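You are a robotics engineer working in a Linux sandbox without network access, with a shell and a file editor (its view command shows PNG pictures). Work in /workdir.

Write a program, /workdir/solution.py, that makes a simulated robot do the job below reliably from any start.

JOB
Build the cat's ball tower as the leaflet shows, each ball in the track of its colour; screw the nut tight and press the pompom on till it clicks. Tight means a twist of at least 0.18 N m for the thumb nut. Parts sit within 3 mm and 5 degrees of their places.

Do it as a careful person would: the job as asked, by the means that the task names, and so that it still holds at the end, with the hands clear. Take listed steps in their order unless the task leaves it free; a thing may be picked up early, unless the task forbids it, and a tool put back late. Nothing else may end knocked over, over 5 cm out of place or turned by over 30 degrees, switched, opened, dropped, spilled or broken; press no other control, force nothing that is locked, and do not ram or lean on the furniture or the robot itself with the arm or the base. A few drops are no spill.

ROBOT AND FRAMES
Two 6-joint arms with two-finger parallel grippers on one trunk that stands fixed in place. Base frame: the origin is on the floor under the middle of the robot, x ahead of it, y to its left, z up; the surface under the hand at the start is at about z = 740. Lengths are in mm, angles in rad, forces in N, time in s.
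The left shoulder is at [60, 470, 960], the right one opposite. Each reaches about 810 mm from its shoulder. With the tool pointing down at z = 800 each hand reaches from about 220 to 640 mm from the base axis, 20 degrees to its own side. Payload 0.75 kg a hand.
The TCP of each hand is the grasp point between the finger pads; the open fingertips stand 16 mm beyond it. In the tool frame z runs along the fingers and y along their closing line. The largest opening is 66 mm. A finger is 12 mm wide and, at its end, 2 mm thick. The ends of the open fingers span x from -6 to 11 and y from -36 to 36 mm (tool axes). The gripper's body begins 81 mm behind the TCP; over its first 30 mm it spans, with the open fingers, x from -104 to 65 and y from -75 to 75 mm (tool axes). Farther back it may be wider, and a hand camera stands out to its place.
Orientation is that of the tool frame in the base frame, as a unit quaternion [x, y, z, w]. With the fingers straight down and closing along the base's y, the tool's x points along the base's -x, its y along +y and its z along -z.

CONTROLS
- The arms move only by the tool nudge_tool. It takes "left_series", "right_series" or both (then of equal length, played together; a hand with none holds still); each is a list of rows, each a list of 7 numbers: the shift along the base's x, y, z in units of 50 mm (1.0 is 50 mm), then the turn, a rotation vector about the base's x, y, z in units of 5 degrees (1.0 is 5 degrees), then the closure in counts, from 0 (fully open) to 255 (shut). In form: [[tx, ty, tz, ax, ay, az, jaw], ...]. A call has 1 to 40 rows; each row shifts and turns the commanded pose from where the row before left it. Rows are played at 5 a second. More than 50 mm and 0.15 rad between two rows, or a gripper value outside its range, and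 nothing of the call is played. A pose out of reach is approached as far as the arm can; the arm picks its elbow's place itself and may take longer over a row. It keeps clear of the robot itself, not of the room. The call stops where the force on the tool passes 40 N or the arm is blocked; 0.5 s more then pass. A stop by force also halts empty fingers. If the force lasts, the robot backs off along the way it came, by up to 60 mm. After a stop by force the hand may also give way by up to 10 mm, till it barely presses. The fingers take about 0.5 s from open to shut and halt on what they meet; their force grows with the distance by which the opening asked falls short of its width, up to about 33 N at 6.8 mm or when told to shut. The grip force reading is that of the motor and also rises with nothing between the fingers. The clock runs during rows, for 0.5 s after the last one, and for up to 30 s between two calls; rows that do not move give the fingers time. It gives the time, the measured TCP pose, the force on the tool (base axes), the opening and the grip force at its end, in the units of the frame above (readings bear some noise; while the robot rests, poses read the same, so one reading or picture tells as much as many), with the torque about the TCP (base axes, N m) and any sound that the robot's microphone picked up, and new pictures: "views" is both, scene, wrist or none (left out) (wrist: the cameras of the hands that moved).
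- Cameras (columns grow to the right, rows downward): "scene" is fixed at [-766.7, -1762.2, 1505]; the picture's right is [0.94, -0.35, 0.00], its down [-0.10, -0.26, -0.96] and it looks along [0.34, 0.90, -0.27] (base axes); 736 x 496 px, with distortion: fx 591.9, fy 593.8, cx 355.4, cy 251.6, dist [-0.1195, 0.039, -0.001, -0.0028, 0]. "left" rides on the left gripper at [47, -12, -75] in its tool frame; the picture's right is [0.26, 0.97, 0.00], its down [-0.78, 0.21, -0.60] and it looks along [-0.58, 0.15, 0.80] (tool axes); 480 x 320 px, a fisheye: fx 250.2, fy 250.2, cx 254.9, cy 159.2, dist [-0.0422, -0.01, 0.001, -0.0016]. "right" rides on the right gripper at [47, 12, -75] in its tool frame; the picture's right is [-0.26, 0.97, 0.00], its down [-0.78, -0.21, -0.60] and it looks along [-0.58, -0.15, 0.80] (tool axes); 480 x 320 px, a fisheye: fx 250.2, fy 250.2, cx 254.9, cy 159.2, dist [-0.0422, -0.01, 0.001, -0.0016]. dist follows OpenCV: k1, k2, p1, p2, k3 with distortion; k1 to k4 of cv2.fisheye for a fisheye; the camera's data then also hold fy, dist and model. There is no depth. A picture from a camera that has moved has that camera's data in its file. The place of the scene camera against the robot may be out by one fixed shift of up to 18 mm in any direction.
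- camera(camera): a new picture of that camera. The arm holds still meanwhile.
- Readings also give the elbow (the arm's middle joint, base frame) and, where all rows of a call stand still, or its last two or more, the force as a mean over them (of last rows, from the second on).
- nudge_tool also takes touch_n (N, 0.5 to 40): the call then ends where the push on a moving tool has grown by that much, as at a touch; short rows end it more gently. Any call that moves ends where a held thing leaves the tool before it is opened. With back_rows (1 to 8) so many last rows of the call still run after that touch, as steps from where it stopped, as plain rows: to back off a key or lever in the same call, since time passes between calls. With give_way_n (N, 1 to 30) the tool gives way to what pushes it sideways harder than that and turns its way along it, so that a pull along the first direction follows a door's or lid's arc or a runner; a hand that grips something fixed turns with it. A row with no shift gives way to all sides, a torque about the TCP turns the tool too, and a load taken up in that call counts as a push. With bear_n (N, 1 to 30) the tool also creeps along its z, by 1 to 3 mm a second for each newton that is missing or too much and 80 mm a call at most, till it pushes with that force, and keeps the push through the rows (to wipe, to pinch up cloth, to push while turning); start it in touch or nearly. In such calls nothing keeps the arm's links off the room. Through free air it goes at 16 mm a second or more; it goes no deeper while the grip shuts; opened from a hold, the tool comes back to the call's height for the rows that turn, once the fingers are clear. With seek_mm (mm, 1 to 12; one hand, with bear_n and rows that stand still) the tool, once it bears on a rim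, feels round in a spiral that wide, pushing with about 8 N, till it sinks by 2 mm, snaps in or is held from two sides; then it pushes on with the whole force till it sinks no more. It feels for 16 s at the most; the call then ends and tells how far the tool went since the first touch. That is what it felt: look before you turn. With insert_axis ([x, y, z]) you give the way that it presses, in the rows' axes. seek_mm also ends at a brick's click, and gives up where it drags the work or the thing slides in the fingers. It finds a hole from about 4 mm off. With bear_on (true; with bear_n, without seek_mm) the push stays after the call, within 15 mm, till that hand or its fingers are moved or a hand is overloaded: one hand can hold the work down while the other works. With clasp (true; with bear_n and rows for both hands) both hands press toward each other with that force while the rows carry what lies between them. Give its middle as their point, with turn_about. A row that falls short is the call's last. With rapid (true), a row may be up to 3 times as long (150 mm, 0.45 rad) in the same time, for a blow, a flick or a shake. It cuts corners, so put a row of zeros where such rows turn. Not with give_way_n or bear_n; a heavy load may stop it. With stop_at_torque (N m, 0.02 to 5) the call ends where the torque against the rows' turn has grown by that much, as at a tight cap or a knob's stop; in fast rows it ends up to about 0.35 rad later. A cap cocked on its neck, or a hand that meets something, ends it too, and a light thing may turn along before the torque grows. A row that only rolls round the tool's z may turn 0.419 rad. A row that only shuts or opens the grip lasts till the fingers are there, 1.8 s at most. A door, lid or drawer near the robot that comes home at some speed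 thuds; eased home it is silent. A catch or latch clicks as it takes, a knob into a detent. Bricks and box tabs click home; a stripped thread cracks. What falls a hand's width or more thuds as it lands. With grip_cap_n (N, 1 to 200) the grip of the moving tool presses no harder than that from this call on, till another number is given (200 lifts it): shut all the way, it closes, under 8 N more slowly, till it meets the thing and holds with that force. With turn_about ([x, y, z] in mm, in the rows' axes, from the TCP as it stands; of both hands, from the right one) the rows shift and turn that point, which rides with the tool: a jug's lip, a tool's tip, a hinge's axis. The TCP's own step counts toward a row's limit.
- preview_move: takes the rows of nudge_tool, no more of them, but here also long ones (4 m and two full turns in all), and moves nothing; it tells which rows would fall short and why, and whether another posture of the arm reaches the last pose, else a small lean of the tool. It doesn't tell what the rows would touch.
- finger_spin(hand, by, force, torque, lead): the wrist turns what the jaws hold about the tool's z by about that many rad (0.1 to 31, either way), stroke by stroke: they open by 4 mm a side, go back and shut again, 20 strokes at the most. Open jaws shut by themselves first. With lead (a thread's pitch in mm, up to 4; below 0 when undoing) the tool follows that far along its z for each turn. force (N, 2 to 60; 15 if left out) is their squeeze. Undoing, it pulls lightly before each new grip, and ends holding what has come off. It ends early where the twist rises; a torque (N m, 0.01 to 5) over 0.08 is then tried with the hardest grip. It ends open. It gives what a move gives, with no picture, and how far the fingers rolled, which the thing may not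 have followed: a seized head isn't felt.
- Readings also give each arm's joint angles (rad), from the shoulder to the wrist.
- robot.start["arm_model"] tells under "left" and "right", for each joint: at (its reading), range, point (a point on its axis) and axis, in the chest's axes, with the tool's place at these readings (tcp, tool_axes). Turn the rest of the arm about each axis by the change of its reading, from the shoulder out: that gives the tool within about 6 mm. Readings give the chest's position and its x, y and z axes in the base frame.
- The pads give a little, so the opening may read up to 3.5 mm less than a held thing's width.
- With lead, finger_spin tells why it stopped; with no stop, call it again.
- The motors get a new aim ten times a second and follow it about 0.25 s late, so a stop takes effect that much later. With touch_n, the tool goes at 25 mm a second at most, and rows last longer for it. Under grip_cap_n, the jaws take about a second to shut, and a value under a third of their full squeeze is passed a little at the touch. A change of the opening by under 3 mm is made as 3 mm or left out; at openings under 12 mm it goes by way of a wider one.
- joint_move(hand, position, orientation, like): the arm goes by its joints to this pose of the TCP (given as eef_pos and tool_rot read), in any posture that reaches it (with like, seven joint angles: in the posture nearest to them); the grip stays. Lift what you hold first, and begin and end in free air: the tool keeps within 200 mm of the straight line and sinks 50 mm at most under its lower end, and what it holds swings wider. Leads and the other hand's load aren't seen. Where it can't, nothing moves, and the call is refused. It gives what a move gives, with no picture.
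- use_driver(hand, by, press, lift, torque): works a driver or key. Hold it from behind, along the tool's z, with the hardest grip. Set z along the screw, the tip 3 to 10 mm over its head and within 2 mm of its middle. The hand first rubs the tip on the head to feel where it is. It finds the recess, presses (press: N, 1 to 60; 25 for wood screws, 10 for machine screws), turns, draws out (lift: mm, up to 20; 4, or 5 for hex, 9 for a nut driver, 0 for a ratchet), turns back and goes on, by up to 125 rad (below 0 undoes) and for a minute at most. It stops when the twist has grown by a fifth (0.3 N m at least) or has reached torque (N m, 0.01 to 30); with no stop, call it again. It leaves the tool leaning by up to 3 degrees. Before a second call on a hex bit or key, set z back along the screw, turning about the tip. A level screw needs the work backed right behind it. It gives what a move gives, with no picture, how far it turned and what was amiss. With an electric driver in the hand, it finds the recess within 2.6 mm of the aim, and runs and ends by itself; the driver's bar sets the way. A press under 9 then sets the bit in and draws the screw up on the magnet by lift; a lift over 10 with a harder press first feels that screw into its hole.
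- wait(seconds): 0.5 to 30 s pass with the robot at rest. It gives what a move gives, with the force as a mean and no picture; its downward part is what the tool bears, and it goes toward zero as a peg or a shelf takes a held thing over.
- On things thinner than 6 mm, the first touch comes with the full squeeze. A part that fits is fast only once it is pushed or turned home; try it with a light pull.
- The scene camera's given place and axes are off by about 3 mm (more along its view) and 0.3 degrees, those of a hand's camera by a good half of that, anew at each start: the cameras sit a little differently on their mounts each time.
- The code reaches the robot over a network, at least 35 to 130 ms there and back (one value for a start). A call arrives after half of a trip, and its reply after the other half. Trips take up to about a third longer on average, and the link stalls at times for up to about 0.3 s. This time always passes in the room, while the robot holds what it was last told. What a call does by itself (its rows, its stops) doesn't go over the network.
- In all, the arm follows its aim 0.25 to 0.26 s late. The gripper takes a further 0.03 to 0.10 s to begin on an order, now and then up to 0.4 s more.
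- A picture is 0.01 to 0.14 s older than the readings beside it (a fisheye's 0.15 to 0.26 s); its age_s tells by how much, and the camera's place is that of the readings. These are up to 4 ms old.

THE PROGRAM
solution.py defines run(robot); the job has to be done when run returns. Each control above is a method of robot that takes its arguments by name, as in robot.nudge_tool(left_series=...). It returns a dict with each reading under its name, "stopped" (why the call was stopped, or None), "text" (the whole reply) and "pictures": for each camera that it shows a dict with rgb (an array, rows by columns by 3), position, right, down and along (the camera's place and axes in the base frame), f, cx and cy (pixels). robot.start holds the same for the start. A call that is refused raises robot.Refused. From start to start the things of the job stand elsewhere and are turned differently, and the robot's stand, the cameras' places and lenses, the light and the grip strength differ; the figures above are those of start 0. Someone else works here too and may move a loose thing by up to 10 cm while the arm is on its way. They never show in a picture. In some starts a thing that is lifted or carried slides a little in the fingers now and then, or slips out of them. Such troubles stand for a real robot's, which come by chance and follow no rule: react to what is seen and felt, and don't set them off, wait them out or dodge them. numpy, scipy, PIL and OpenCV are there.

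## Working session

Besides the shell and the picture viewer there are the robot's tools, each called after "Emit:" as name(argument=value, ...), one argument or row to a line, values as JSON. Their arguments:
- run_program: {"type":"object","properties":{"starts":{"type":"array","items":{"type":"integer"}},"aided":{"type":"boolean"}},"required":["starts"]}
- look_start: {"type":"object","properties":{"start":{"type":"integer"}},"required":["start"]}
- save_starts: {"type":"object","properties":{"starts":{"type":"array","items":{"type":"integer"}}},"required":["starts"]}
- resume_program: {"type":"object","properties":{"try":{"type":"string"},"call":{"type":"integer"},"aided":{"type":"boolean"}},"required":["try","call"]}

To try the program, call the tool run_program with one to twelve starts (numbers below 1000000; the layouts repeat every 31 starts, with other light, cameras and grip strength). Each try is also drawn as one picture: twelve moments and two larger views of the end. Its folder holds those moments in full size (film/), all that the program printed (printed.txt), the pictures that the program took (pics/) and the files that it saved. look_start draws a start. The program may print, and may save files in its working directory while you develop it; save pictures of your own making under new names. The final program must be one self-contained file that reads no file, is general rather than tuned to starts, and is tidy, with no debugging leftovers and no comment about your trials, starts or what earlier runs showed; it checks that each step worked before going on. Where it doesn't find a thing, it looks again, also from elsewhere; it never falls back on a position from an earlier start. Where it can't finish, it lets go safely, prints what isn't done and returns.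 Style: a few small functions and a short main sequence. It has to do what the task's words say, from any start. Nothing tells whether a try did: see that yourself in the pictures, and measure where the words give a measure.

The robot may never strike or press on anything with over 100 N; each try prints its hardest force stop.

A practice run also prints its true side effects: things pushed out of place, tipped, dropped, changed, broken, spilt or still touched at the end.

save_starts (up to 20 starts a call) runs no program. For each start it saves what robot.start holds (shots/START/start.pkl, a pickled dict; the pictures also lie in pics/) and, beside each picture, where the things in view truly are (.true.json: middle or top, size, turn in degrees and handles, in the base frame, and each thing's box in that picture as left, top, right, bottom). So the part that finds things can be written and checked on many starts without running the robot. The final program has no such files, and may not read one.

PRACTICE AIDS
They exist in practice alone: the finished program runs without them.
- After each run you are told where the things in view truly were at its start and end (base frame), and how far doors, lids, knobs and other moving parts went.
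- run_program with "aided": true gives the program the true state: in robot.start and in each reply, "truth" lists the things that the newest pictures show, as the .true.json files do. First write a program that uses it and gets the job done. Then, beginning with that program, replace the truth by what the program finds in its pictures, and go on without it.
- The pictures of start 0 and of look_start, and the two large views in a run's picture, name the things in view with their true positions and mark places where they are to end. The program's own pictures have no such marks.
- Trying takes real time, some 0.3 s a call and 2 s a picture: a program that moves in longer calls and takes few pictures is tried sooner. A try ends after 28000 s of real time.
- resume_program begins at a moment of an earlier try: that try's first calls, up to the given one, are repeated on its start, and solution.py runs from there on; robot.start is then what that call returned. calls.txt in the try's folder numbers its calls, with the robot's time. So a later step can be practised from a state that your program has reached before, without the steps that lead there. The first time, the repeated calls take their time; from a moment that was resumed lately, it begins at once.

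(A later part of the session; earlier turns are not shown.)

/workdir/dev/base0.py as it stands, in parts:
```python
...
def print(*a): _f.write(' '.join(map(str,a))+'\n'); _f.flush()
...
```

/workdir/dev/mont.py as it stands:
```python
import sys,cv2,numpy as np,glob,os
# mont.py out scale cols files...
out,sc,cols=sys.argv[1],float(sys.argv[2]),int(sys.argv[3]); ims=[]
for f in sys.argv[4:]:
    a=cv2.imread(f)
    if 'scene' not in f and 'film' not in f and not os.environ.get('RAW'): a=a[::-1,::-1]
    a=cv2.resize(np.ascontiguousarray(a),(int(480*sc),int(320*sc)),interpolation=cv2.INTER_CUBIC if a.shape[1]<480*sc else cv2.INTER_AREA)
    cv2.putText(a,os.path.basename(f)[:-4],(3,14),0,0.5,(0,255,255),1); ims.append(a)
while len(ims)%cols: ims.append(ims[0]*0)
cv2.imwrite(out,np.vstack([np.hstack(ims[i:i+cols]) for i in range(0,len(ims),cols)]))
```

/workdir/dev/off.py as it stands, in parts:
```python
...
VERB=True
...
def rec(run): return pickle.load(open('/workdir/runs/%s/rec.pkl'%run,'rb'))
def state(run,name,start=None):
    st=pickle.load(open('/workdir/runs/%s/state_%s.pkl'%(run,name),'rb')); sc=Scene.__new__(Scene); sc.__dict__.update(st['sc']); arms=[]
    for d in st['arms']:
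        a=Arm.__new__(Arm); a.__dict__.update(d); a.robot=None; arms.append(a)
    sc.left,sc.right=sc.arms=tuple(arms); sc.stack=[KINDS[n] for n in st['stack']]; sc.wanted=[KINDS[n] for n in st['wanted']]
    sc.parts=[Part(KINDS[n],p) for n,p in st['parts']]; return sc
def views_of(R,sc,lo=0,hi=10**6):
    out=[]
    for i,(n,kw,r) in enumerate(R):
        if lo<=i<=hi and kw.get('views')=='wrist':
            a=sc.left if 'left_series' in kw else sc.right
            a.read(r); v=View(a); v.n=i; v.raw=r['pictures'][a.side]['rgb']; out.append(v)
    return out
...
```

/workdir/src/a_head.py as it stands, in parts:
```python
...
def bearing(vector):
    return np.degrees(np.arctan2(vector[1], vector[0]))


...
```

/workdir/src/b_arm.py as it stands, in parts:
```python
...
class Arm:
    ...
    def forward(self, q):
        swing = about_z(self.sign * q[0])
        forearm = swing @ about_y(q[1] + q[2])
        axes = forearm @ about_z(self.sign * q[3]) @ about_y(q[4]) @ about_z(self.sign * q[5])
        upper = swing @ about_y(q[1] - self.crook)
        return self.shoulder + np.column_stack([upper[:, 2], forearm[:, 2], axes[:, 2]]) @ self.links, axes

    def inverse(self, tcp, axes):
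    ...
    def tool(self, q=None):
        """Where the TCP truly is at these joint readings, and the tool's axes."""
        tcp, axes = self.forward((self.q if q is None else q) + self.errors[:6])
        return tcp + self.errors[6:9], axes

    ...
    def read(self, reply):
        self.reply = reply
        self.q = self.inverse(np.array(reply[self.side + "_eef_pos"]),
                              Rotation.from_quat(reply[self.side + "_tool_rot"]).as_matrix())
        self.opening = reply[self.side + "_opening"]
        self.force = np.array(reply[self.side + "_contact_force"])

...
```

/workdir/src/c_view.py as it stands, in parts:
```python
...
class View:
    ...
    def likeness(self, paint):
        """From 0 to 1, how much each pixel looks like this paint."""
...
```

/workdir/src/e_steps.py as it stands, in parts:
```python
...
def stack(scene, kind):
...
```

Emit:
run_program(
  starts=[1,3,8],
  aided=true,
)

```text
start 1: the program ran to its end; ended at 199 s after 52 calls; force stops 0; side effects: none; picture: runs/012_start1/film.png
truly, at the start (base frame, mm): tower base middle [488.0, -32.0, 850.0], turned -90.0 degrees; blue ball middle [487.0, -185.0, 756.0], turned 74.0 degrees; tower spacer middle [367.0, 288.0, 751.0], turned 171.0 degrees; green track middle [500.0, 262.0, 750.0], turned -90.0 degrees; green ball middle [476.0, -437.0, 756.0], turned 14.0 degrees; tower spacer middle [337.0, -23.0, 751.0], turned 167.0 degrees; yellow track middle [525.0, -307.0, 750.0], turned -90.0 degrees; yellow ball middle [427.0, -460.0, 756.0], turned 145.0 degrees; tower spacer middle [315.0, 356.0, 751.0], turned -124.0 degrees; orange track middle [372.0, -208.0, 750.0], turned -90.0 degrees; orange ball middle [393.0, -456.0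, 756.0], turned -139.0 degrees; tower spacer middle [467.0, 127.0, 751.0], turned -47.0 degrees; tower roof middle [350.0, 137.0, 749.0], turned -91.0 degrees; thumb nut middle [574.0, -459.0, 747.0], turned -82.0 degrees; pompom teaser middle [668.0, -316.0, 752.0], turned 49.0 degrees; ball stand middle [338.0, -357.0, 744.0], turned -90.0 degrees
truly, at the end (base frame, mm): tower base middle [488.0, -32.0, 850.0], turned -90.0 degrees; blue ball middle [487.0, -185.0, 756.0], turned 74.0 degrees; tower spacer middle [367.0, 288.0, 751.0], turned 171.0 degrees; green track middle [500.0, 262.0, 750.0], turned -90.0 degrees; green ball middle [476.0, -437.0, 756.0], turned 14.0 degrees; tower spacer middle [337.0, -23.0, 751.0], turned 167.0 degrees; yellow track middle [525.0, -307.0, 750.0], turned -90.0 degrees; yellow ball middle [427.0, -460.0, 756.0], turned 145.0 degrees; tower spacer middle [315.0, 356.0, 751.0], turned -124.0 degrees; orange track middle [372.0, -208.0, 750.0], turned -90.0 degrees; orange ball middle [393.0, -456.0, 756.0], turned -139.0 degrees; tower spacer middle [467.0, 127.0, 751.0], turned -47.0 degrees; tower roof middle [350.0, 137.0, 749.0], turned -91.0 degrees; thumb nut middle [574.0, -459.0, 747.0], turned -82.0 degrees; pompom teaser middle [668.0, -316.0, 752.0], turned 49.0 degrees; dental chew box middle [350.0, -528.0, 756.0], turned -6.0 degrees
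FAILED the spacer is no longer where it was

start 3: the program ran to its end; ended at 327 s after 109 calls; force stops 0; side effects: none; picture: runs/012_start3/film.png
truly, at the start (base frame, mm): tower base middle [488.0, -83.0, 850.0], turned -90.0 degrees; blue ball middle [671.0, -505.0, 756.0], turned -118.0 degrees; tower spacer middle [334.0, 189.0, 751.0], turned -115.0 degrees; green track middle [490.0, 226.0, 750.0], turned -85.0 degrees; green ball middle [330.0, -426.0, 760.0], turned 31.0 degrees; tower spacer middle [347.0, 302.0, 751.0], turned 82.0 degrees; yellow track middle [525.0, -358.0, 750.0], turned -90.0 degrees; yellow ball middle [592.0, -493.0, 756.0], turned -61.0 degrees; tower spacer middle [517.0, 69.0, 751.0], turned 52.0 degrees; orange track middle [363.0, -270.0, 750.0], turned -91.0 degrees; orange ball middle [300.0, -510.0, 756.0], turned -164.0 degrees; tower spacer middle [580.0, 71.0, 751.0], turned -168.0 degrees; tower roof middle [360.0, 77.0, 749.0], turned -90.0 degrees; thumb nut middle [511.0, -241.0, 747.0], turned -170.0 degrees; pompom teaser middle [502.0, -525.0, 752.0], turned 174.0 degrees; ball stand middle [358.0, -418.0, 744.0], turned -90.0 degrees
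truly, at the end (base frame, mm): tower base middle [489.0, -83.0, 850.0], turned -90.0 degrees; blue ball middle [426.0, -140.0, 766.0], turned -32.0 degrees; tower spacer middle [334.0, 189.0, 751.0], turned -115.0 degrees; green track middle [490.0, 226.0, 750.0], turned -85.0 degrees; green ball middle [330.0, -426.0, 760.0], turned 31.0 degrees; tower spacer middle [489.0, -83.0, 778.0], turned 60.0 degrees; yellow track middle [525.0, -358.0, 750.0], turned -90.0 degrees; yellow ball middle [592.0, -493.0, 756.0], turned -61.0 degrees; tower spacer middle [517.0, 69.0, 751.0], turned 52.0 degrees; orange track middle [363.0, -270.0, 750.0], turned -91.0 degrees; orange ball middle [300.0, -510.0, 756.0], turned -164.0 degrees; tower spacer middle [580.0, 71.0, 751.0], turned -168.0 degrees; tower roof middle [360.0, 77.0, 749.0], turned -90.0 degrees; thumb nut middle [511.0, -241.0, 747.0], turned -170.0 degrees; pompom teaser middle [502.0, -525.0, 752.0], turned 174.0 degrees; dental chew box middle [350.0, -578.0, 756.0], turned -6.0 degrees
FAILED the green track is no longer where it was

start 8: the program ran to its end; ended at 218 s after 65 calls; force stops 0; side effects: wj spacer4 is still touched; picture: runs/012_start8/film.png
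truly, at the start (base frame, mm): tower base middle [488.0, -82.0, 850.0], turned -90.0 degrees; blue ball middle [352.0, -493.0, 756.0], turned -163.0 degrees; tower spacer middle [358.0, 237.0, 751.0], turned -173.0 degrees; green track middle [500.0, 212.0, 750.0], turned -90.0 degrees; green ball middle [519.0, -232.0, 756.0], turned -120.0 degrees; tower spacer middle [299.0, 232.0, 751.0], turned -69.0 degrees; yellow track middle [525.0, -357.0, 750.0], turned -90.0 degrees; yellow ball middle [548.0, -486.0, 756.0], turned 124.0 degrees; tower spacer middle [323.0, -49.0, 751.0], turned -72.0 degrees; orange track middle [372.0, -258.0, 750.0], turned -90.0 degrees; orange ball middle [365.0, -433.0, 760.0], turned -66.0 degrees; tower spacer middle [362.0, 318.0, 751.0], turned 82.0 degrees; tower roof middle [335.0, 86.0, 749.0], turned -90.0 degrees; thumb nut middle [765.0, -369.0, 747.0], turned 42.0 degrees; pompom teaser middle [455.0, -463.0, 752.0], turned 127.0 degrees; ball stand middle [357.0, -404.0, 744.0], turned -90.0 degrees
truly, at the end (base frame, mm): tower base middle [488.0, -83.0, 850.0], turned -90.0 degrees; blue ball middle [352.0, -493.0, 756.0], turned -163.0 degrees; tower spacer middle [358.0, 237.0, 751.0], turned -173.0 degrees; green track middle [500.0, 212.0, 750.0], turned -90.0 degrees; green ball middle [519.0, -232.0, 756.0], turned -120.0 degrees; tower spacer middle [299.0, 232.0, 751.0], turned -69.0 degrees; yellow track middle [525.0, -357.0, 750.0], turned -90.0 degrees; yellow ball middle [548.0, -486.0, 756.0], turned 124.0 degrees; tower spacer middle [323.0, -49.0, 751.0], turned -72.0 degrees; orange track middle [372.0, -258.0, 750.0], turned -90.0 degrees; orange ball middle [365.0, -433.0, 760.0], turned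 -66.0 degrees; tower spacer middle [489.0, -83.0, 970.0], turned 26.0 degrees; tower roof middle [335.0, 86.0, 749.0], turned -90.0 degrees; thumb nut middle [765.0, -369.0, 747.0], turned 42.0 degrees; pompom teaser middle [455.0, -463.0, 752.0], turned 127.0 degrees; ball tower leaflet middle [712.0, -82.0, 873.0], turned -90.0 degrees
FAILED the spacer did not go over the post
```

```bash
cd /workdir; for s in 1 3 8; do echo == $s; sed -n '/== state/,$p' runs/012_start$s/out.txt | cut -c1-200 ; done; RAW=1 python dev/mont.py tmp/v.png 1.3 3 $(ls runs/012_start1/pics/*_right.png | tail -2) $(ls runs/012_start3/pics/*_left.png | tail -2) $(ls runs/012_start8/pics/*t.png | tail -2)
```

```text
== 1
== state survey call 44
spacer [(np.float64(0.17), 'left'), (np.float64(0.18), 'left'), (np.float64(0.22), 'left')]
  tower base [0.57 0.04] 1.0
    cand spacer 1.0 0.97 [313. 358. 740.]
  sight spacer [-2.2   0.05  0.  ]
FAILED the spacer is no longer where it was
== 3
== state survey call 44
spacer [(np.float64(0.16), 'left'), (np.float64(0.19), 'left'), (np.float64(0.37), 'left')]
  tower base [-0.26 -0.37] 1.0
    cand spacer 0.9 0.96 [344. 304. 740.]
  sight spacer [-0.35  0.93  0.  ]
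    cand spacer 0.84 0.91 [344. 304. 740.]
  sight spacer [-0.32 -0.22  0.  ]
    cand spacer 0.96 0.8 [344. 304. 740.]
  sight spacer [0.07 0.26 0.  ]
  at grip [-0.06 -0.93 -0.58] [ 1.4  0.  -1.3]
  closed 31.8
  inhand [-0.03 -0.19 -0.28]
  inhand [ 0.1  -0.34  0.23] 31.8
  thread [0.59 0.52 5.59] [ 0.3  1.8 -2.6]
  thread [-0.03  0.53 -5.77] [ 2.3 -0.9 -1. ]
  above [-1.22 -0.26  0.31] [ 4.9 -5.8  0.4]
  shoulder 0.8 0 [ 0.02  0.88 -1.53] [-0.4  0.   0.9]
  down 880 [-0.46  0.48 -0.71] [-0.5  0.3  1.3]
  down 850 [-0.32  0.16 -0.1 ] [-0.9  0.9  1.5]
  down 820 [-0.3  -0.08 -0.77] [-1.1  1.4  1.5]
  down 789 [ 0.09 -0.52  1.25] [-0.7 -0.8  0.9]
  down 773 [ 0.27  0.05 -2.13] [-4.8  3.9  1.3]
  down 766 [ 0.22 -0.23  1.63] [-2.2  2.1  1.9]
  truth [('tower base', [489.0, -83.0, 850.0], 0), ('tower spacer', [489.0, -83.0, 778.0], 0)]
blue ball 0.3107046612692678
    cand blue ball 0.94 1.0 [ 668. -502.  741.]
  sight blue ball [-1.44  0.09  0.  ]
    cand blue ball 0.88 1.0 [ 667. -502.  741.]
  sight blue ball [-0.28  0.16  0.  ]
    cand blue ball 0.85 1.0 [ 667. -502.  741.]
  sight blue ball [0.01 0.06 0.  ]
  at grip [0.01 0.66 0.46] [-0.9  0.6 -0.3]
  closed 30.4
  ball [ 0.13  0.51 -0.15] [0.5 0.8 0.3] 30.4
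green track [(np.float64(0.25), 'left'), (np.float64(0.28), 'left')]
  tower base [ 0.61 -0.29] 1.0
    cand green track 1.0 1.0 [486. 227. 740.]
  sight green track [-2.6  -2.55  0.  ]
    cand green track 1.0 1.01 [486. 227. 740.]
    cand green track 1.0 1.01 [486. 227. 740.]
    cand green track 1.0 1.01 [486. 227. 740.]
  sight green track [-0.29  0.28  0.  ]
FAILED the green track is no longer where it was
== 8
== state survey call 44
spacer [(np.float64(0.32), 'left'), (np.float64(0.61), 'left'), (np.float64(0.71), 'left')]
  tower base [ 0.43 -0.98] 1.0
    cand spacer 0.98 0.95 [355. 318. 740.]
  sight spacer [-0.58 -0.55  0.  ]
    cand spacer 0.95 0.93 [356. 318. 740.]
  sight spacer [ 0.22 -0.34  0.  ]
    cand spacer 0.98 0.9 [356. 318. 740.]
  sight spacer [0.26 0.22 0.  ]
  at grip [-0.23 -0.88 -0.5 ] [-1.5  0.5  1.1]
  closed 32.6
  inhand [-0.1  -0.37  1.14]
  inhand [-0.3   0.03  2.2 ] 32.6
  thread [-0.33  1.89 -3.25] [ 3.4 -5.6 -0.6]
  thread [ 0.81 -0.37  9.8 ] [ 2.8 -4.   0.8]
FAILED the spacer did not go over the post
```

View /workdir/tmp/v.png

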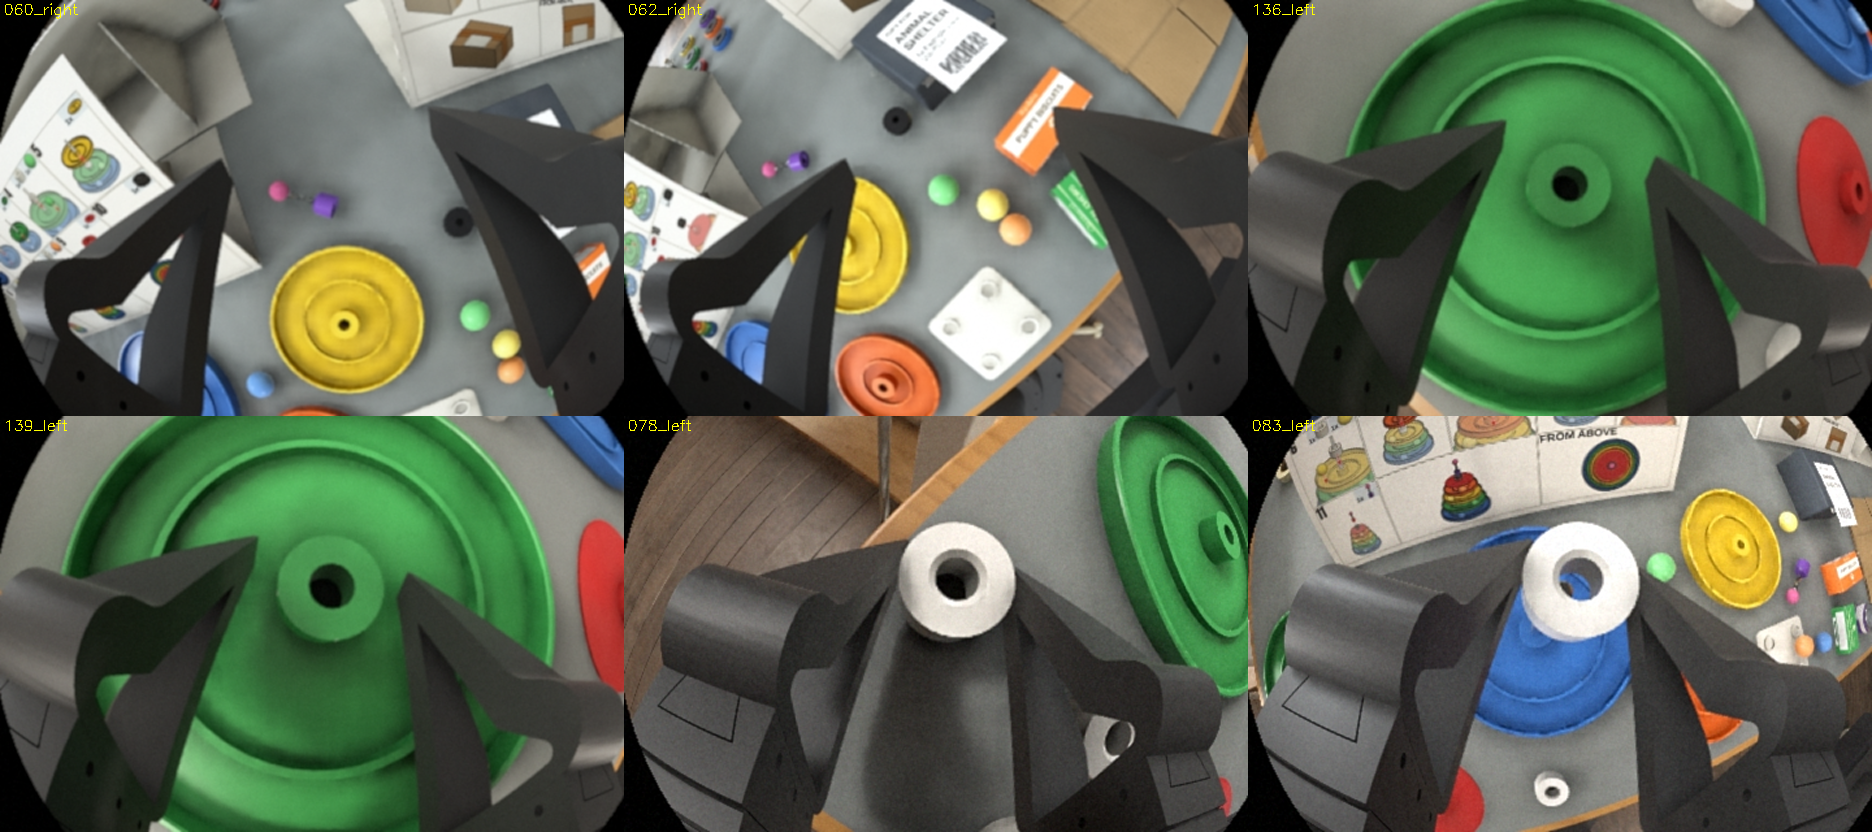

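```bash
cd /workdir; cat >> dev/off.py <<'E'
def aims(R,a):
    "replay commanded joint aims of arm a: yields (i,aim,q,reply,kw)"
    tcp=ax=None
    for i,(n,kw,r) in enumerate(R):
        if n=='joint_move' and kw['hand']==a.side:
            tcp=np.array(kw['position']); ax=Rotation.from_quat(kw['orientation']).as_matrix()
        elif n=='nudge_tool' and a.side+'_series' in kw and tcp is not None:
            for row in kw[a.side+'_series']:
                tcp=tcp+50*np.array(row[:3]); ax=Rotation.from_rotvec(np.radians(5*np.array(row[3:6]))).as_matrix()@ax
        else: continue
        a.read(r); yield i,a.inverse(tcp,ax),a.q.copy(),r,kw
E
python - <<'E'
exec(open('dev/off.py').read()); VERB=False
for run,lo,hi in (('012_start8',57,70),('012_start3',56,76)):
    sc=state(run,'survey'); R=rec(run); a=sc.left; pq=pa=None
    for i,aim,q,r,kw in aims(R,a):
        if pq is not None and lo<=i<=hi: print(i,len(kw['left_series']),'daim',((aim-pa)*1000).round().astype(int),'dq',((q-pq)*1000).round().astype(int),'lag',((q-aim)*1000).round().astype(int),a.force,q[1:3],a.tool()[0][2].round(1))
        pq,pa=q,aim
sc=state('012_start1','survey'); R=rec('012_start1'); V=views_of(R,sc,45)
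for v in V: print(v.grey)
v=V[-1]; cv2.imwrite('tmp/v.png',np.hstack([v.raw[...,::-1],np.dstack([v.likeness('white')*255*(0.3+0.7*v.clear)]*3).astype(np.uint8)]))
E
```

```text
57 1 daim [0 0 0 0 0 0] dq [ 1  1  0 -2  2  4] lag [-1  6  4 -5  0  1] [-1.3  0.5  2.6] [0.52 2.35] 760.9
58 40 daim [   96   292 -1666   992   293 -2010] dq [   93   296 -1657  1000   301 -2015] lag [-4 10 12  4  7 -4] [-3.   4.5 -0.5] [0.81 0.69] 992.5
59 7 daim [   9   94 -144   37   -9 -101] dq [  11  109 -173   38    0 -103] lag [ -2  26 -17   4  16  -5] [ 0.9 -1.6  0.7] [0.92 0.52] 986.5
60 1 daim [0 0 0 0 0 0] dq [ 0  0  1  0 -1  0] lag [ -2  25 -16   4  16  -5] [ 1.1 -1.2 -0.2] [0.92 0.52] 986.3
61 3 daim [ -4 -33  59 -28 -44  18] dq [ -3  -7  60 -18 -48   8] lag [ -1  51 -16  14  12 -15] [ 4.  -6.1  1.1] [0.92 0.58] 973.0
62 3 daim [  3 -23  -2   0  23   0] dq [  0 -28  11  -7   9   6] lag [-3 46 -2  8 -1 -9] [ 2.7 -4.2  0.1] [0.89 0.59] 986.8
63 3 daim [  1  26 -13   9 -19   0] dq [ 1  4 -8  5 -8  0] lag [-4 25  3  3  9 -9] [-0.9  0.6 -0.8] [0.89 0.59] 988.1
64 4 daim [  0 -25  46 -18 -22  18] dq [  1  -8  45 -15 -26  23] lag [-3 42  2  6  5 -4] [ 3.4 -5.6 -0.6] [0.88 0.63] 978.7
65 4 daim [ -3   0  30  -4 -35  11] dq [ -1  -1   4   0 -18   4] lag [ -1  40 -24  10  23 -12] [ 2.8 -4.   0.8] [0.88 0.63] 979.7
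56 3 daim [  3 -16  10   0  11   0] dq [ 3  0 -2 -6  8  1] lag [-2 18 -6 -1 -6  0] [ 0.8  0.1 -2.8] [0.46 2.6 ] 760.9
57 1 daim [0 0 0 0 0 0] dq [0 0 0 0 0 0] lag [-2 18 -6 -1 -6  0] [ 1.4  0.  -1.3] [0.46 2.6 ] 760.9
58 3 daim [0 0 0 0 0 0] dq [ 2 -2  3  5  4  1] lag [ 1 16 -3  4 -2  1] [ 0.8  0.3 -0.6] [0.45 2.6 ] 761.6
59 1 daim [0 0 0 0 0 0] dq [0 0 0 0 0 0] lag [ 1 16 -3  4 -2  1] [-0.1 -0.2 -0.5] [0.45 2.6 ] 761.6
60 40 daim [  436   148 -1644 -1824   271  2278] dq [  433   135 -1616 -1828   267  2268] lag [-2  3 24  0 -5 -9] [-3.6  2.5 -0.9] [0.59 0.99] 1028.7
61 14 daim [ 140  323 -459  -93   87  149] dq [ 140  325 -462  -94   91  153] lag [-1  6 21 -1 -1 -5] [-3.6  4.2 -0.6] [0.91 0.52] 987.7
62 1 daim [0 0 0 0 0 0] dq [0 0 0 0 0 0] lag [-1  6 21 -1 -1 -5] [-3.8  4.  -0.7] [0.91 0.52] 987.7
63 3 daim [ -3 -25  54  13 -34 -18] dq [ -1   4  37  13 -28 -13] lag [ 0 34  4 -1  5  0] [ 4.7 -3.5 -0.5] [0.92 0.56] 973.6
64 3 daim [  0 -16 -28   0  -6   0] dq [ -1  -8 -28   0  -3  -2] lag [ 0 43  3 -1  9 -3] [ 5.1 -5.   0. ] [0.91 0.53] 990.7
65 3 daim [ 2 -9 18  0 -4  0] dq [  0 -13  29   2 -15  -6] lag [-2 39 14  0 -2 -9] [ 1.8 -1.6 -0.5] [0.9  0.56] 989.5
66 4 daim [  1  -2  24   8 -15 -14] dq [ 0 -3  9  2 -4 -3] lag [-3 37 -1 -5 10  2] [ 0.3  1.8 -2.6] [0.89 0.57] 988.2
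67 6 daim [  1  -4  66  17 -53 -26] dq [  1  -1  75  17 -58 -34] lag [-3 41  8 -4  5 -6] [ 2.3 -0.9 -1. ] [0.89 0.65] 964.9
68 3 daim [  0  -7  37   9 -27 -16] dq [  0  -6  33   6 -26  -5] lag [-3 42  5 -8  5  5] [ 5.5 -5.1 -0.3] [0.89 0.68] 958.6
69 3 daim [  1  -4  21  11 -19 -18] dq [  0  -4  20  20 -19 -25] lag [-3 42  4  1  5 -2] [ 4.9 -5.8  0.4] [0.88 0.7 ] 955.9
70 7 daim [  0  43  60  17 -59 -33] dq [  0  10  57  14 -58 -28] lag [-3  9  2 -3  6  2] [-0.4  0.   0.9] [0.89 0.76] 932.1
71 6 daim [  0  28  53  37 -70 -54] dq [  0  26  52  38 -63 -57] lag [-3  8  1 -1 12 -1] [-0.5  0.3  1.3] [0.92 0.81] 901.4
72 6 daim [  0  32  43  42 -69 -57] dq [  1  29  49  45 -74 -62] lag [-3  5  7  1  8 -6] [-0.9  0.9  1.5] [0.95 0.86] 871.3
73 6 daim [  0  45  14  39 -47 -49] dq [  0  48  10  34 -44 -44] lag [-2  7  3 -4 11 -1] [-1.1  1.4  1.5] [1.   0.87] 840.6
74 6 daim [ -3  49   8  49 -48 -60] dq [ -1  48   8  53 -48 -65] lag [ 0  6  4  1 11 -6] [-0.7 -0.8  0.9] [1.04 0.88] 811.8
75 5 daim [  0  31 -15  18 -20 -22] dq [  0  37  -8  19 -20 -21] lag [ 0 12 10  2 11 -4] [-4.8  3.9  1.3] [1.08 0.87] 792.5
76 3 daim [  4   8   7   8  -8 -13] dq [ 2  5  0 -2 -8  1] lag [-2  9  3 -9 11 10] [-2.2  2.1  1.9] [1.09 0.87] 789.3
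[137.37 139.51 135.59]
[145.7  145.24 142.7 ]
[150.43 153.   150.68]
```

View /workdir/tmp/v.png

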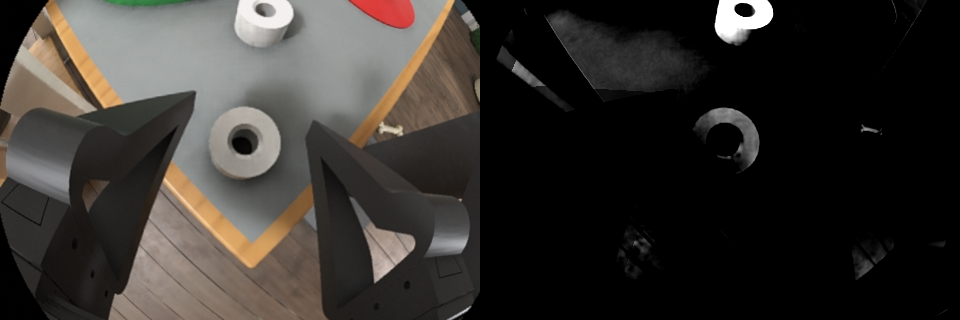

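```bash
cd /workdir; python - <<'E'
exec(open('dev/off.py').read()); VERB=False
for run,lo,hi in (('012_start8',57,70),('012_start3',60,72)):
    sc=state(run,'survey'); R=rec(run); a=sc.left
    for i,aim,q,r,kw in aims(R,a):
        j=np.delete(r['left_joint angles'],2)
        if lo<=i<=hi: print(i,'q-j',((q-j)*1000).round().astype(int),'j-aim',((j-aim)*1000).round().astype(int),'dp',a.forward(q)[0]-a.forward(j)[0], r['time_s'],[l for l in r['text'].split('\n') if 'allow' in l or 'reach' in l])
print(R[0][2]['arm_model']['left'])
E
```

```text
57 q-j [ 1  2 -1  1  0  2] j-aim [-3  3  5 -6 -1 -1] dp [-0.18 -0.31 -0.52] 200.2 ["left joints allow a turn about the tool's z of: [2.618, -3.491]"]
58 q-j [ 0  4 -6  1  3 -2] j-aim [-4  7 17  3  4 -2] dp [-0.   -0.36 -0.61] 208.9 ["left joints allow a turn about the tool's z of: [0.524, -5.411]"]
59 q-j [ 0  3 -3 -1  2  1] j-aim [ -2  22 -14   5  15  -6] dp [ 0.23 -0.09 -0.84] 210.8 ["left joints allow a turn about the tool's z of: [0.524, -5.585]"]
60 q-j [ 0  1 -2 -2  1  1] j-aim [ -2  24 -14   5  15  -6] dp [ 0.2  -0.04  0.34] 211.6 ["left joints allow a turn about the tool's z of: [0.524, -5.585]"]
61 q-j [ 0  1 -3  2  2 -2] j-aim [  0  51 -13  12  10 -13] dp [0.11 0.11 0.28] 212.8 ["left joints allow a turn about the tool's z of: [0.524, -5.411]"]
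62 q-j [-1 -2  4  0 -3  1] j-aim [ -3  48  -6   7   2 -10] dp [0.11 0.11 0.13] 213.9 ["left joints allow a turn about the tool's z of: [0.524, -5.411]"]
63 q-j [ 0  2 -5  3  1 -1] j-aim [-4 23  7  0  8 -8] dp [-0.39 -0.78  0.27] 215.1 ["left joints allow a turn about the tool's z of: [0.524, -5.411]"]
64 q-j [ 1  3 -4 -1  2  1] j-aim [-4 39  6  7  3 -5] dp [-0.5  -0.57 -0.66] 216.4 ["left joints allow a turn about the tool's z of: [0.524, -5.411]"]
65 q-j [ 0  2 -2  2  1 -2] j-aim [ -1  39 -22   8  22  -9] dp [-0.34 -0.33 -0.49] 217.8 ["left joints allow a turn about the tool's z of: [0.524, -5.411]"]
60 q-j [-1 -1  3  0  0  0] j-aim [-1  4 22  0 -5 -9] dp [-0.01  0.53 -0.35] 213.9 ["left joints allow a turn about the tool's z of: [5.411, -0.524]"]
61 q-j [ 0 -1  1 -1  1  1] j-aim [-1  6 21  0 -2 -6] dp [-0.01  0.34  0.02] 217.3 ["left joints allow a turn about the tool's z of: [5.585, -0.524]"]
62 q-j [ 0 -1  1 -1  1  1] j-aim [-1  6 21  0 -2 -6] dp [-0.01  0.34  0.02] 218.0 ["left joints allow a turn about the tool's z of: [5.585, -0.524]"]
63 q-j [ 1  0  0 -2  1  2] j-aim [ 0 34  4  1  4 -2] dp [-0.31 -0.01 -0.31] 219.3 ["left joints allow a turn about the tool's z of: [5.585, -0.524]"]
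64 q-j [ 0  0  2  1  0 -1] j-aim [ 0 43  2 -2 10 -2] dp [-0.16  0.03 -0.34] 220.4 ["left joints allow a turn about the tool's z of: [5.585, -0.524]"]
65 q-j [ 0 -1  2  0 -1  0] j-aim [-2 40 12  1 -1 -9] dp [-0.23  0.01  0.08] 221.6 ["left joints allow a turn about the tool's z of: [5.585, -0.524]"]
66 q-j [0 1 0 0 0 1] j-aim [-3 37  0 -5 10  1] dp [-0.01 -0.02 -0.36] 223.0 ["left joints allow a turn about the tool's z of: [5.411, -0.524]"]
67 q-j [ 1 -1  3 -2 -2  3] j-aim [-3 42  5 -3  6 -9] dp [-0.29 -0.05 -0.39] 224.8 ["left joints allow a turn about the tool's z of: [5.411, -0.524]"]
68 q-j [ 0 -1  3  0 -1  0] j-aim [-3 42  1 -8  6  4] dp [-0.45  0.08 -0.84] 225.9 ["left joints allow a turn about the tool's z of: [5.411, -0.524]"]
69 q-j [ 1 -1  3  1 -1  1] j-aim [-4 44  2  0  6 -3] dp [-0.63 -0.17 -0.18] 227.1 ["left joints allow a turn about the tool's z of: [5.411, -0.524]"]
70 q-j [ 1 -3  6  1 -3 -1] j-aim [-4 12 -4 -3  9  3] dp [-0.57  0.09  0.06] 229.1 ["left joints allow a turn about the tool's z of: [5.411, -0.524]"]
71 q-j [ 1 -2  2  0 -1  0] j-aim [-4 10 -1 -2 13 -1] dp [-0.42 -0.18  0.66] 230.9 ["left joints allow a turn about the tool's z of: [5.411, -0.698]"]
72 q-j [-1  0  2 -1 -2  3] j-aim [-2  5  5  2  9 -9] dp [ 0.37  0.57 -0.72] 232.7 ["left joints allow a turn about the tool's z of: [5.236, -0.698]"]
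{'at': [0.93288, 0.40911, 0.0, 1.13516, 0.00052, 1.6146, 0.92729], 'range': [[-3.05433, 3.05433], [-1.81514, 1.22173], [0.0, 0.0], [0.03491, 3.10669], [-3.05433, 3.05433], [-1.8326, 2.19911], [-3.05433, 3.05433]], 'point': [[60.0, 470.0, -48.0], [60.0, 470.0, 0.0], [60.0, 470.0, 0.0], [163.6, 330.3, 251.6], [282.7, 169.6, 256.9], [342.2, 89.3, 259.6], [341.1, 90.7, 154.8]], 'axis': [[0.0, 0.0, -1.0], [0.8033, 0.5955, 0.0], [0.0, 0.0, 0.0], [0.8033, 0.5955, 0.0], [-0.5953, 0.803, -0.0266], [0.8033, 0.5955, -0.0006], [0.0107, -0.0134, 0.9999]], 'slides': [False, False, False, False, False, False, False], 'tcp': [340.1, 92.0, 59.8], 'tool_axes': [[-0.9999, 0.0047, 0.0099], [0.0049, 0.9999, 0.0134], [-0.0099, 0.0134, -0.9999]]}
```

```bash
cd /workdir; cat >> dev/off.py <<'E'
def layout(s):
    seen={}
    for f in glob.glob('/workdir/shots/%d/pics/*.true.json'%s):
        d=json.load(open(f))
        for t in (d if isinstance(d,list) else d.get('things',d)):
            if 'centre' in t: seen[(t['name'],tuple(t['centre']))]=t
    return list(seen.values())
E
python - <<'E'
exec(open('dev/off.py').read())
RAD={'tower spacer':17,'green track':94,'yellow track':82,'orange track':70,'tower roof':58,'thumb nut':16,'pompom teaser':38}
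Ls=np.array([60,470]); Rs=np.array([60,-470])
for s in range(31):
    T=layout(s); b=np.array([t for t in T if t['name']=='tower base'][0]['centre'][:2])
    O=[(np.array(t['centre'][:2]),RAD.get(t['name'],16),t['name']) for t in T if t['name'] in RAD or t['name'].endswith(' ball')]
    def best(O,lim):
        G=b+np.stack(np.meshgrid(np.arange(-150,151,3),np.arange(-150,151,3)),-1).reshape(-1,2)
        ok=(G[:,0]>b[0]-110)&(G[:,0]<b[0]+20)&(np.linalg.norm(G-b,axis=1)<=lim)
        for p,r,n in O: ok&=np.linalg.norm(G-p,axis=1)>106+r+8
        if not ok.any(): return None
        d=np.maximum(np.linalg.norm(G-Ls,axis=1),np.linalg.norm(G-Rs,axis=1)); d[~ok]=1e4; i=d.argmin(); return int(d[i]),(G[i]-b).astype(int).tolist()
    print(s,b,len(O),'L %d R %d'%(np.linalg.norm(b-Ls),np.linalg.norm(b-Rs)),'lim45',best(O,45),'any',best(O,200),'nospacers',best([o for o in O if 'spacer' not in o[2]],200))
E
```

```text
0 [488. -33.] 14 L 660 R 611 lim45 (626, [-39, 12]) any (622, [-57, 3]) nospacers (622, [-57, 3])
1 [488. -32.] 14 L 659 R 612 lim45 (625, [-21, 27]) any (625, [-21, 27]) nospacers (605, [-81, 6])
2 [488. -33.] 14 L 660 R 611 lim45 (627, [-30, 18]) any (627, [-30, 18]) nospacers (625, [-45, 9])
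3 [488. -83.] 14 L 699 R 577 lim45 (666, [-39, 12]) any (657, [-81, -6]) nospacers (657, [-81, -6])
4 [488. -32.] 14 L 659 R 612 lim45 (627, [-33, 15]) any (627, [-33, 15]) nospacers (622, [-60, 0])
5 [538. -83.] 14 L 730 R 615 lim45 (689, [-39, 21]) any (680, [-54, 21]) nospacers (661, [-18, 78])
6 [488. -83.] 14 L 699 R 577 lim45 (666, [-39, 12]) any (663, [-57, 3]) nospacers (658, [18, 69])
7 [538. -33.] 14 L 693 R 647 lim45 (658, [-39, 12]) any (655, [-51, 6]) nospacers (645, [-81, -6])
8 [488. -82.] 14 L 698 R 577 lim45 (653, [-27, 36]) any (634, [-3, 81]) nospacers (634, [-3, 81])
9 [538. -83.] 14 L 730 R 615 lim45 (697, [-30, 18]) any (697, [-30, 18]) nospacers (692, [-57, 3])
10 [538. -83.] 14 L 730 R 615 lim45 (687, [-36, 27]) any (653, [-90, 27]) nospacers (653, [-90, 27])
11 [ 488. -132.] 14 L 738 R 545 lim45 (706, [-21, 24]) any (706, [-54, 3]) nospacers (697, [18, 66])
12 [538. -83.] 14 L 730 R 615 lim45 (697, [0, 45]) any (697, [12, 57]) nospacers (678, [-102, -12])
13 [588. -82.] 14 L 763 R 655 lim45 (730, [-33, 15]) any (730, [-33, 15]) nospacers (723, [-60, 0])
14 [488. -33.] 14 L 660 R 611 lim45 (615, [-30, 33]) any (601, [-57, 30]) nospacers (588, [-108, 9])
15 [488. -32.] 14 L 659 R 612 lim45 (615, [-36, 27]) any (587, [-108, 9]) nospacers (587, [-108, 9])
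16 [488. -33.] 14 L 660 R 611 lim45 (626, [-39, 12]) any (625, [-45, 9]) nospacers (622, [-57, 3])
17 [488. -33.] 14 L 660 R 611 lim45 (615, [-30, 33]) any (608, [-42, 33]) nospacers (588, [-108, 9])
18 [488. -33.] 14 L 660 R 611 lim45 (626, [-39, 12]) any (618, [-72, -3]) nospacers (618, [-72, -3])
19 [488. -33.] 14 L 660 R 611 lim45 (616, [-33, 30]) any (609, [-48, 27]) nospacers (609, [-48, 27])
20 [488. -83.] 14 L 699 R 577 lim45 (662, [-21, 30]) any (662, [-21, 30]) nospacers (631, [-108, 9])
21 [538. -33.] 14 L 693 R 647 lim45 (658, [-39, 12]) any (653, [-57, 3]) nospacers (653, [-57, 3])
22 [488. -32.] 14 L 659 R 612 lim45 (626, [-42, 9]) any (626, [-42, 9]) nospacers (605, [-108, -12])
23 [488. -32.] 14 L 659 R 612 lim45 (626, [-42, 9]) any (626, [-42, 9]) nospacers (626, [-42, 9])
24 [488. -33.] 14 L 660 R 611 lim45 (628, [-21, 24]) any (628, [-21, 24]) nospacers (622, [-57, 3])
25 [538. -33.] 14 L 693 R 647 lim45 (649, [-30, 33]) any (641, [-42, 33]) nospacers (641, [-42, 33])
26 [488. -32.] 14 L 659 R 612 lim45 (627, [-33, 15]) any (627, [-33, 15]) nospacers (627, [-33, 15])
27 [538. -33.] 14 L 693 R 647 lim45 (659, [-15, 33]) any (659, [-15, 33]) nospacers (647, [-39, 27])
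28 [438. -32.] 14 L 628 R 578 lim45 (596, [-21, 24]) any (596, [-21, 24]) nospacers (595, [-48, 6])
29 [488. -33.] 14 L 660 R 611 lim45 (627, [-30, 18]) any (627, [-30, 18]) nospacers (622, [-57, 3])
30 [488. -33.] 14 L 660 R 611 lim45 (616, [-33, 30]) any (606, [-81, 6]) nospacers (606, [-81, 6])
```

```bash
cd /workdir; python - <<'E'
exec(open('dev/off.py').read())
Rs=np.array([60,-470])
for s in range(31):
    T=layout(s); g=lambda n:[t for t in T if t['name']==n][0]
    b=np.array(g('tower base')['centre'][:2]); t=g('pompom teaser'); n=np.array(g('thumb nut')['centre'][:2]); p=np.array(t['centre'][:2])
    others=[(np.linalg.norm(np.array(o['centre'][:2])-p)-{'yellow track':82,'orange track':70,'tower base':106}.get(o['name'],16),o['name']) for o in T if o is not t and 'leaf' not in o['name']]
    print(s,'teaser',p,(p-b),'R %d'%np.linalg.norm(p-Rs),'yaw',t['yaw'],'rel %d'%(((t['yaw']-bearing(p-Rs))+90)%180-90),t['foot_top_z'],'| nut',n-b,'R %d'%np.linalg.norm(n-Rs),g('thumb nut')['centre'][2],'| balls R',[int(np.linalg.norm(np.array(o['centre'][:2])-Rs)) for o in T if o['name'].endswith(' ball')])
E
```

```text
0 teaser [ 616. -447.] [ 128. -414.] R 556 yaw -23.0 rel -25 [739.0, 764.0] | nut [ -90. -428.] R 338 747.0 | balls R [258, 251, 596, 365]
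1 teaser [ 668. -316.] [ 180. -284.] R 627 yaw 49.0 rel 34 [739.0, 764.0] | nut [  86. -427.] R 514 747.0 | balls R [513, 417, 367, 333]
2 teaser [ 277. -449.] [-211. -416.] R 218 yaw 101.0 rel -84 [739.0, 764.0] | nut [ -35. -405.] R 394 747.0 | balls R [572, 493, 303, 406]
3 teaser [ 502. -525.] [  14. -442.] R 445 yaw 174.0 rel 1 [739.0, 764.0] | nut [  23. -158.] R 505 747.0 | balls R [612, 273, 532, 243]
4 teaser [ 580. -433.] [  92. -401.] R 521 yaw 67.0 rel 62 [739.0, 764.0] | nut [ -19. -425.] R 409 747.0 | balls R [338, 255, 246, 336]
5 teaser [ 697. -379.] [ 159. -296.] R 643 yaw 37.0 rel 28 [739.0, 764.0] | nut [-172. -431.] R 309 747.0 | balls R [284, 327, 464, 458]
6 teaser [ 689. -357.] [ 201. -274.] R 639 yaw -51.0 rel -61 [739.0, 764.0] | nut [ 210. -355.] R 638 747.0 | balls R [475, 239, 474, 300]
7 teaser [ 575. -449.] [  37. -416.] R 515 yaw -109.0 rel 68 [739.0, 764.0] | nut [-170. -426.] R 308 747.0 | balls R [655, 456, 350, 368]
8 teaser [ 455. -463.] [ -33. -381.] R 395 yaw 127.0 rel -54 [739.0, 764.0] | nut [ 277. -287.] R 712 747.0 | balls R [292, 517, 488, 307]
9 teaser [ 747. -391.] [ 209. -308.] R 691 yaw 111.0 rel -75 [739.0, 764.0] | nut [ -29. -400.] R 449 747.0 | balls R [260, 345, 325, 278]
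10 teaser [ 523. -514.] [ -15. -431.] R 465 yaw 171.0 rel -3 [739.0, 764.0] | nut [  74. -414.] R 552 747.0 | balls R [265, 381, 438, 299]
11 teaser [ 585. -558.] [  97. -426.] R 532 yaw -126.0 rel 63 [739.0, 764.0] | nut [-122. -436.] R 321 747.0 | balls R [213, 626, 216, 404]
12 teaser [ 512. -516.] [ -26. -433.] R 454 yaw 137.0 rel -37 [739.0, 764.0] | nut [ 169. -339.] R 648 747.0 | balls R [360, 294, 559, 526]
13 teaser [ 597. -220.] [   9. -138.] R 592 yaw 176.0 rel -28 [739.0, 764.0] | nut [ 180. -271.] R 717 747.0 | balls R [471, 345, 330, 632]
14 teaser [ 577. -180.] [  89. -147.] R 592 yaw 127.0 rel -82 [739.0, 764.0] | nut [-184. -422.] R 244 747.0 | balls R [486, 420, 670, 316]
15 teaser [ 692. -364.] [ 204. -332.] R 640 yaw -44.0 rel -53 [739.0, 764.0] | nut [ -20. -422.] R 408 747.0 | balls R [245, 541, 340, 348]
16 teaser [ 748. -346.] [ 260. -313.] R 699 yaw 77.0 rel 66 [739.0, 764.0] | nut [-212. -295.] R 258 747.0 | balls R [254, 298, 354, 336]
17 teaser [ 506. -187.] [  18. -154.] R 528 yaw -75.0 rel 72 [739.0, 764.0] | nut [ -29. -402.] R 400 747.0 | balls R [342, 288, 380, 226]
18 teaser [ 586. -452.] [  98. -419.] R 526 yaw 178.0 rel -3 [739.0, 764.0] | nut [ 255. -324.] R 692 747.0 | balls R [236, 659, 530, 581]
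19 teaser [ 705. -349.] [ 217. -316.] R 656 yaw -60.0 rel -70 [739.0, 764.0] | nut [   3. -405.] R 432 747.0 | balls R [237, 506, 268, 354]
20 teaser [ 703. -389.] [ 215. -306.] R 648 yaw -22.0 rel -29 [739.0, 764.0] | nut [   0. -407.] R 428 747.0 | balls R [584, 337, 561, 344]
21 teaser [ 722. -302.] [ 184. -269.] R 682 yaw 154.0 rel -40 [739.0, 764.0] | nut [ -29. -404.] R 450 747.0 | balls R [397, 325, 651, 330]
22 teaser [ 760. -335.] [ 272. -303.] R 712 yaw -74.0 rel -84 [739.0, 764.0] | nut [  50. -424.] R 478 747.0 | balls R [419, 260, 355, 293]
23 teaser [ 495. -198.] [   7. -166.] R 513 yaw -146.0 rel 1 [739.0, 764.0] | nut [ -85. -432.] R 343 747.0 | balls R [501, 463, 250, 286]
24 teaser [ 712. -395.] [ 224. -362.] R 656 yaw -134.0 rel 39 [739.0, 764.0] | nut [-158. -433.] R 270 747.0 | balls R [530, 343, 364, 514]
25 teaser [ 676. -446.] [ 138. -413.] R 616 yaw -29.0 rel -31 [739.0, 764.0] | nut [  49. -428.] R 527 747.0 | balls R [368, 529, 271, 290]
26 teaser [ 530. -185.] [  42. -153.] R 549 yaw -24.0 rel -55 [739.0, 764.0] | nut [ 194. -386.] R 624 747.0 | balls R [505, 452, 522, 256]
27 teaser [ 604. -177.] [  66. -144.] R 617 yaw 74.0 rel 45 [739.0, 764.0] | nut [ -30. -434.] R 448 747.0 | balls R [292, 638, 501, 376]
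28 teaser [ 594. -458.] [ 156. -426.] R 534 yaw -175.0 rel 3 [739.0, 764.0] | nut [  10. -393.] R 390 747.0 | balls R [557, 247, 436, 178]
29 teaser [ 696. -422.] [ 208. -389.] R 637 yaw -3.0 rel -7 [739.0, 764.0] | nut [  -2. -428.] R 426 747.0 | balls R [575, 271, 322, 332]
30 teaser [ 723. -340.] [ 235. -307.] R 675 yaw -160.0 rel 8 [739.0, 764.0] | nut [   3. -412.] R 431 747.0 | balls R [364, 333, 513, 273]
```

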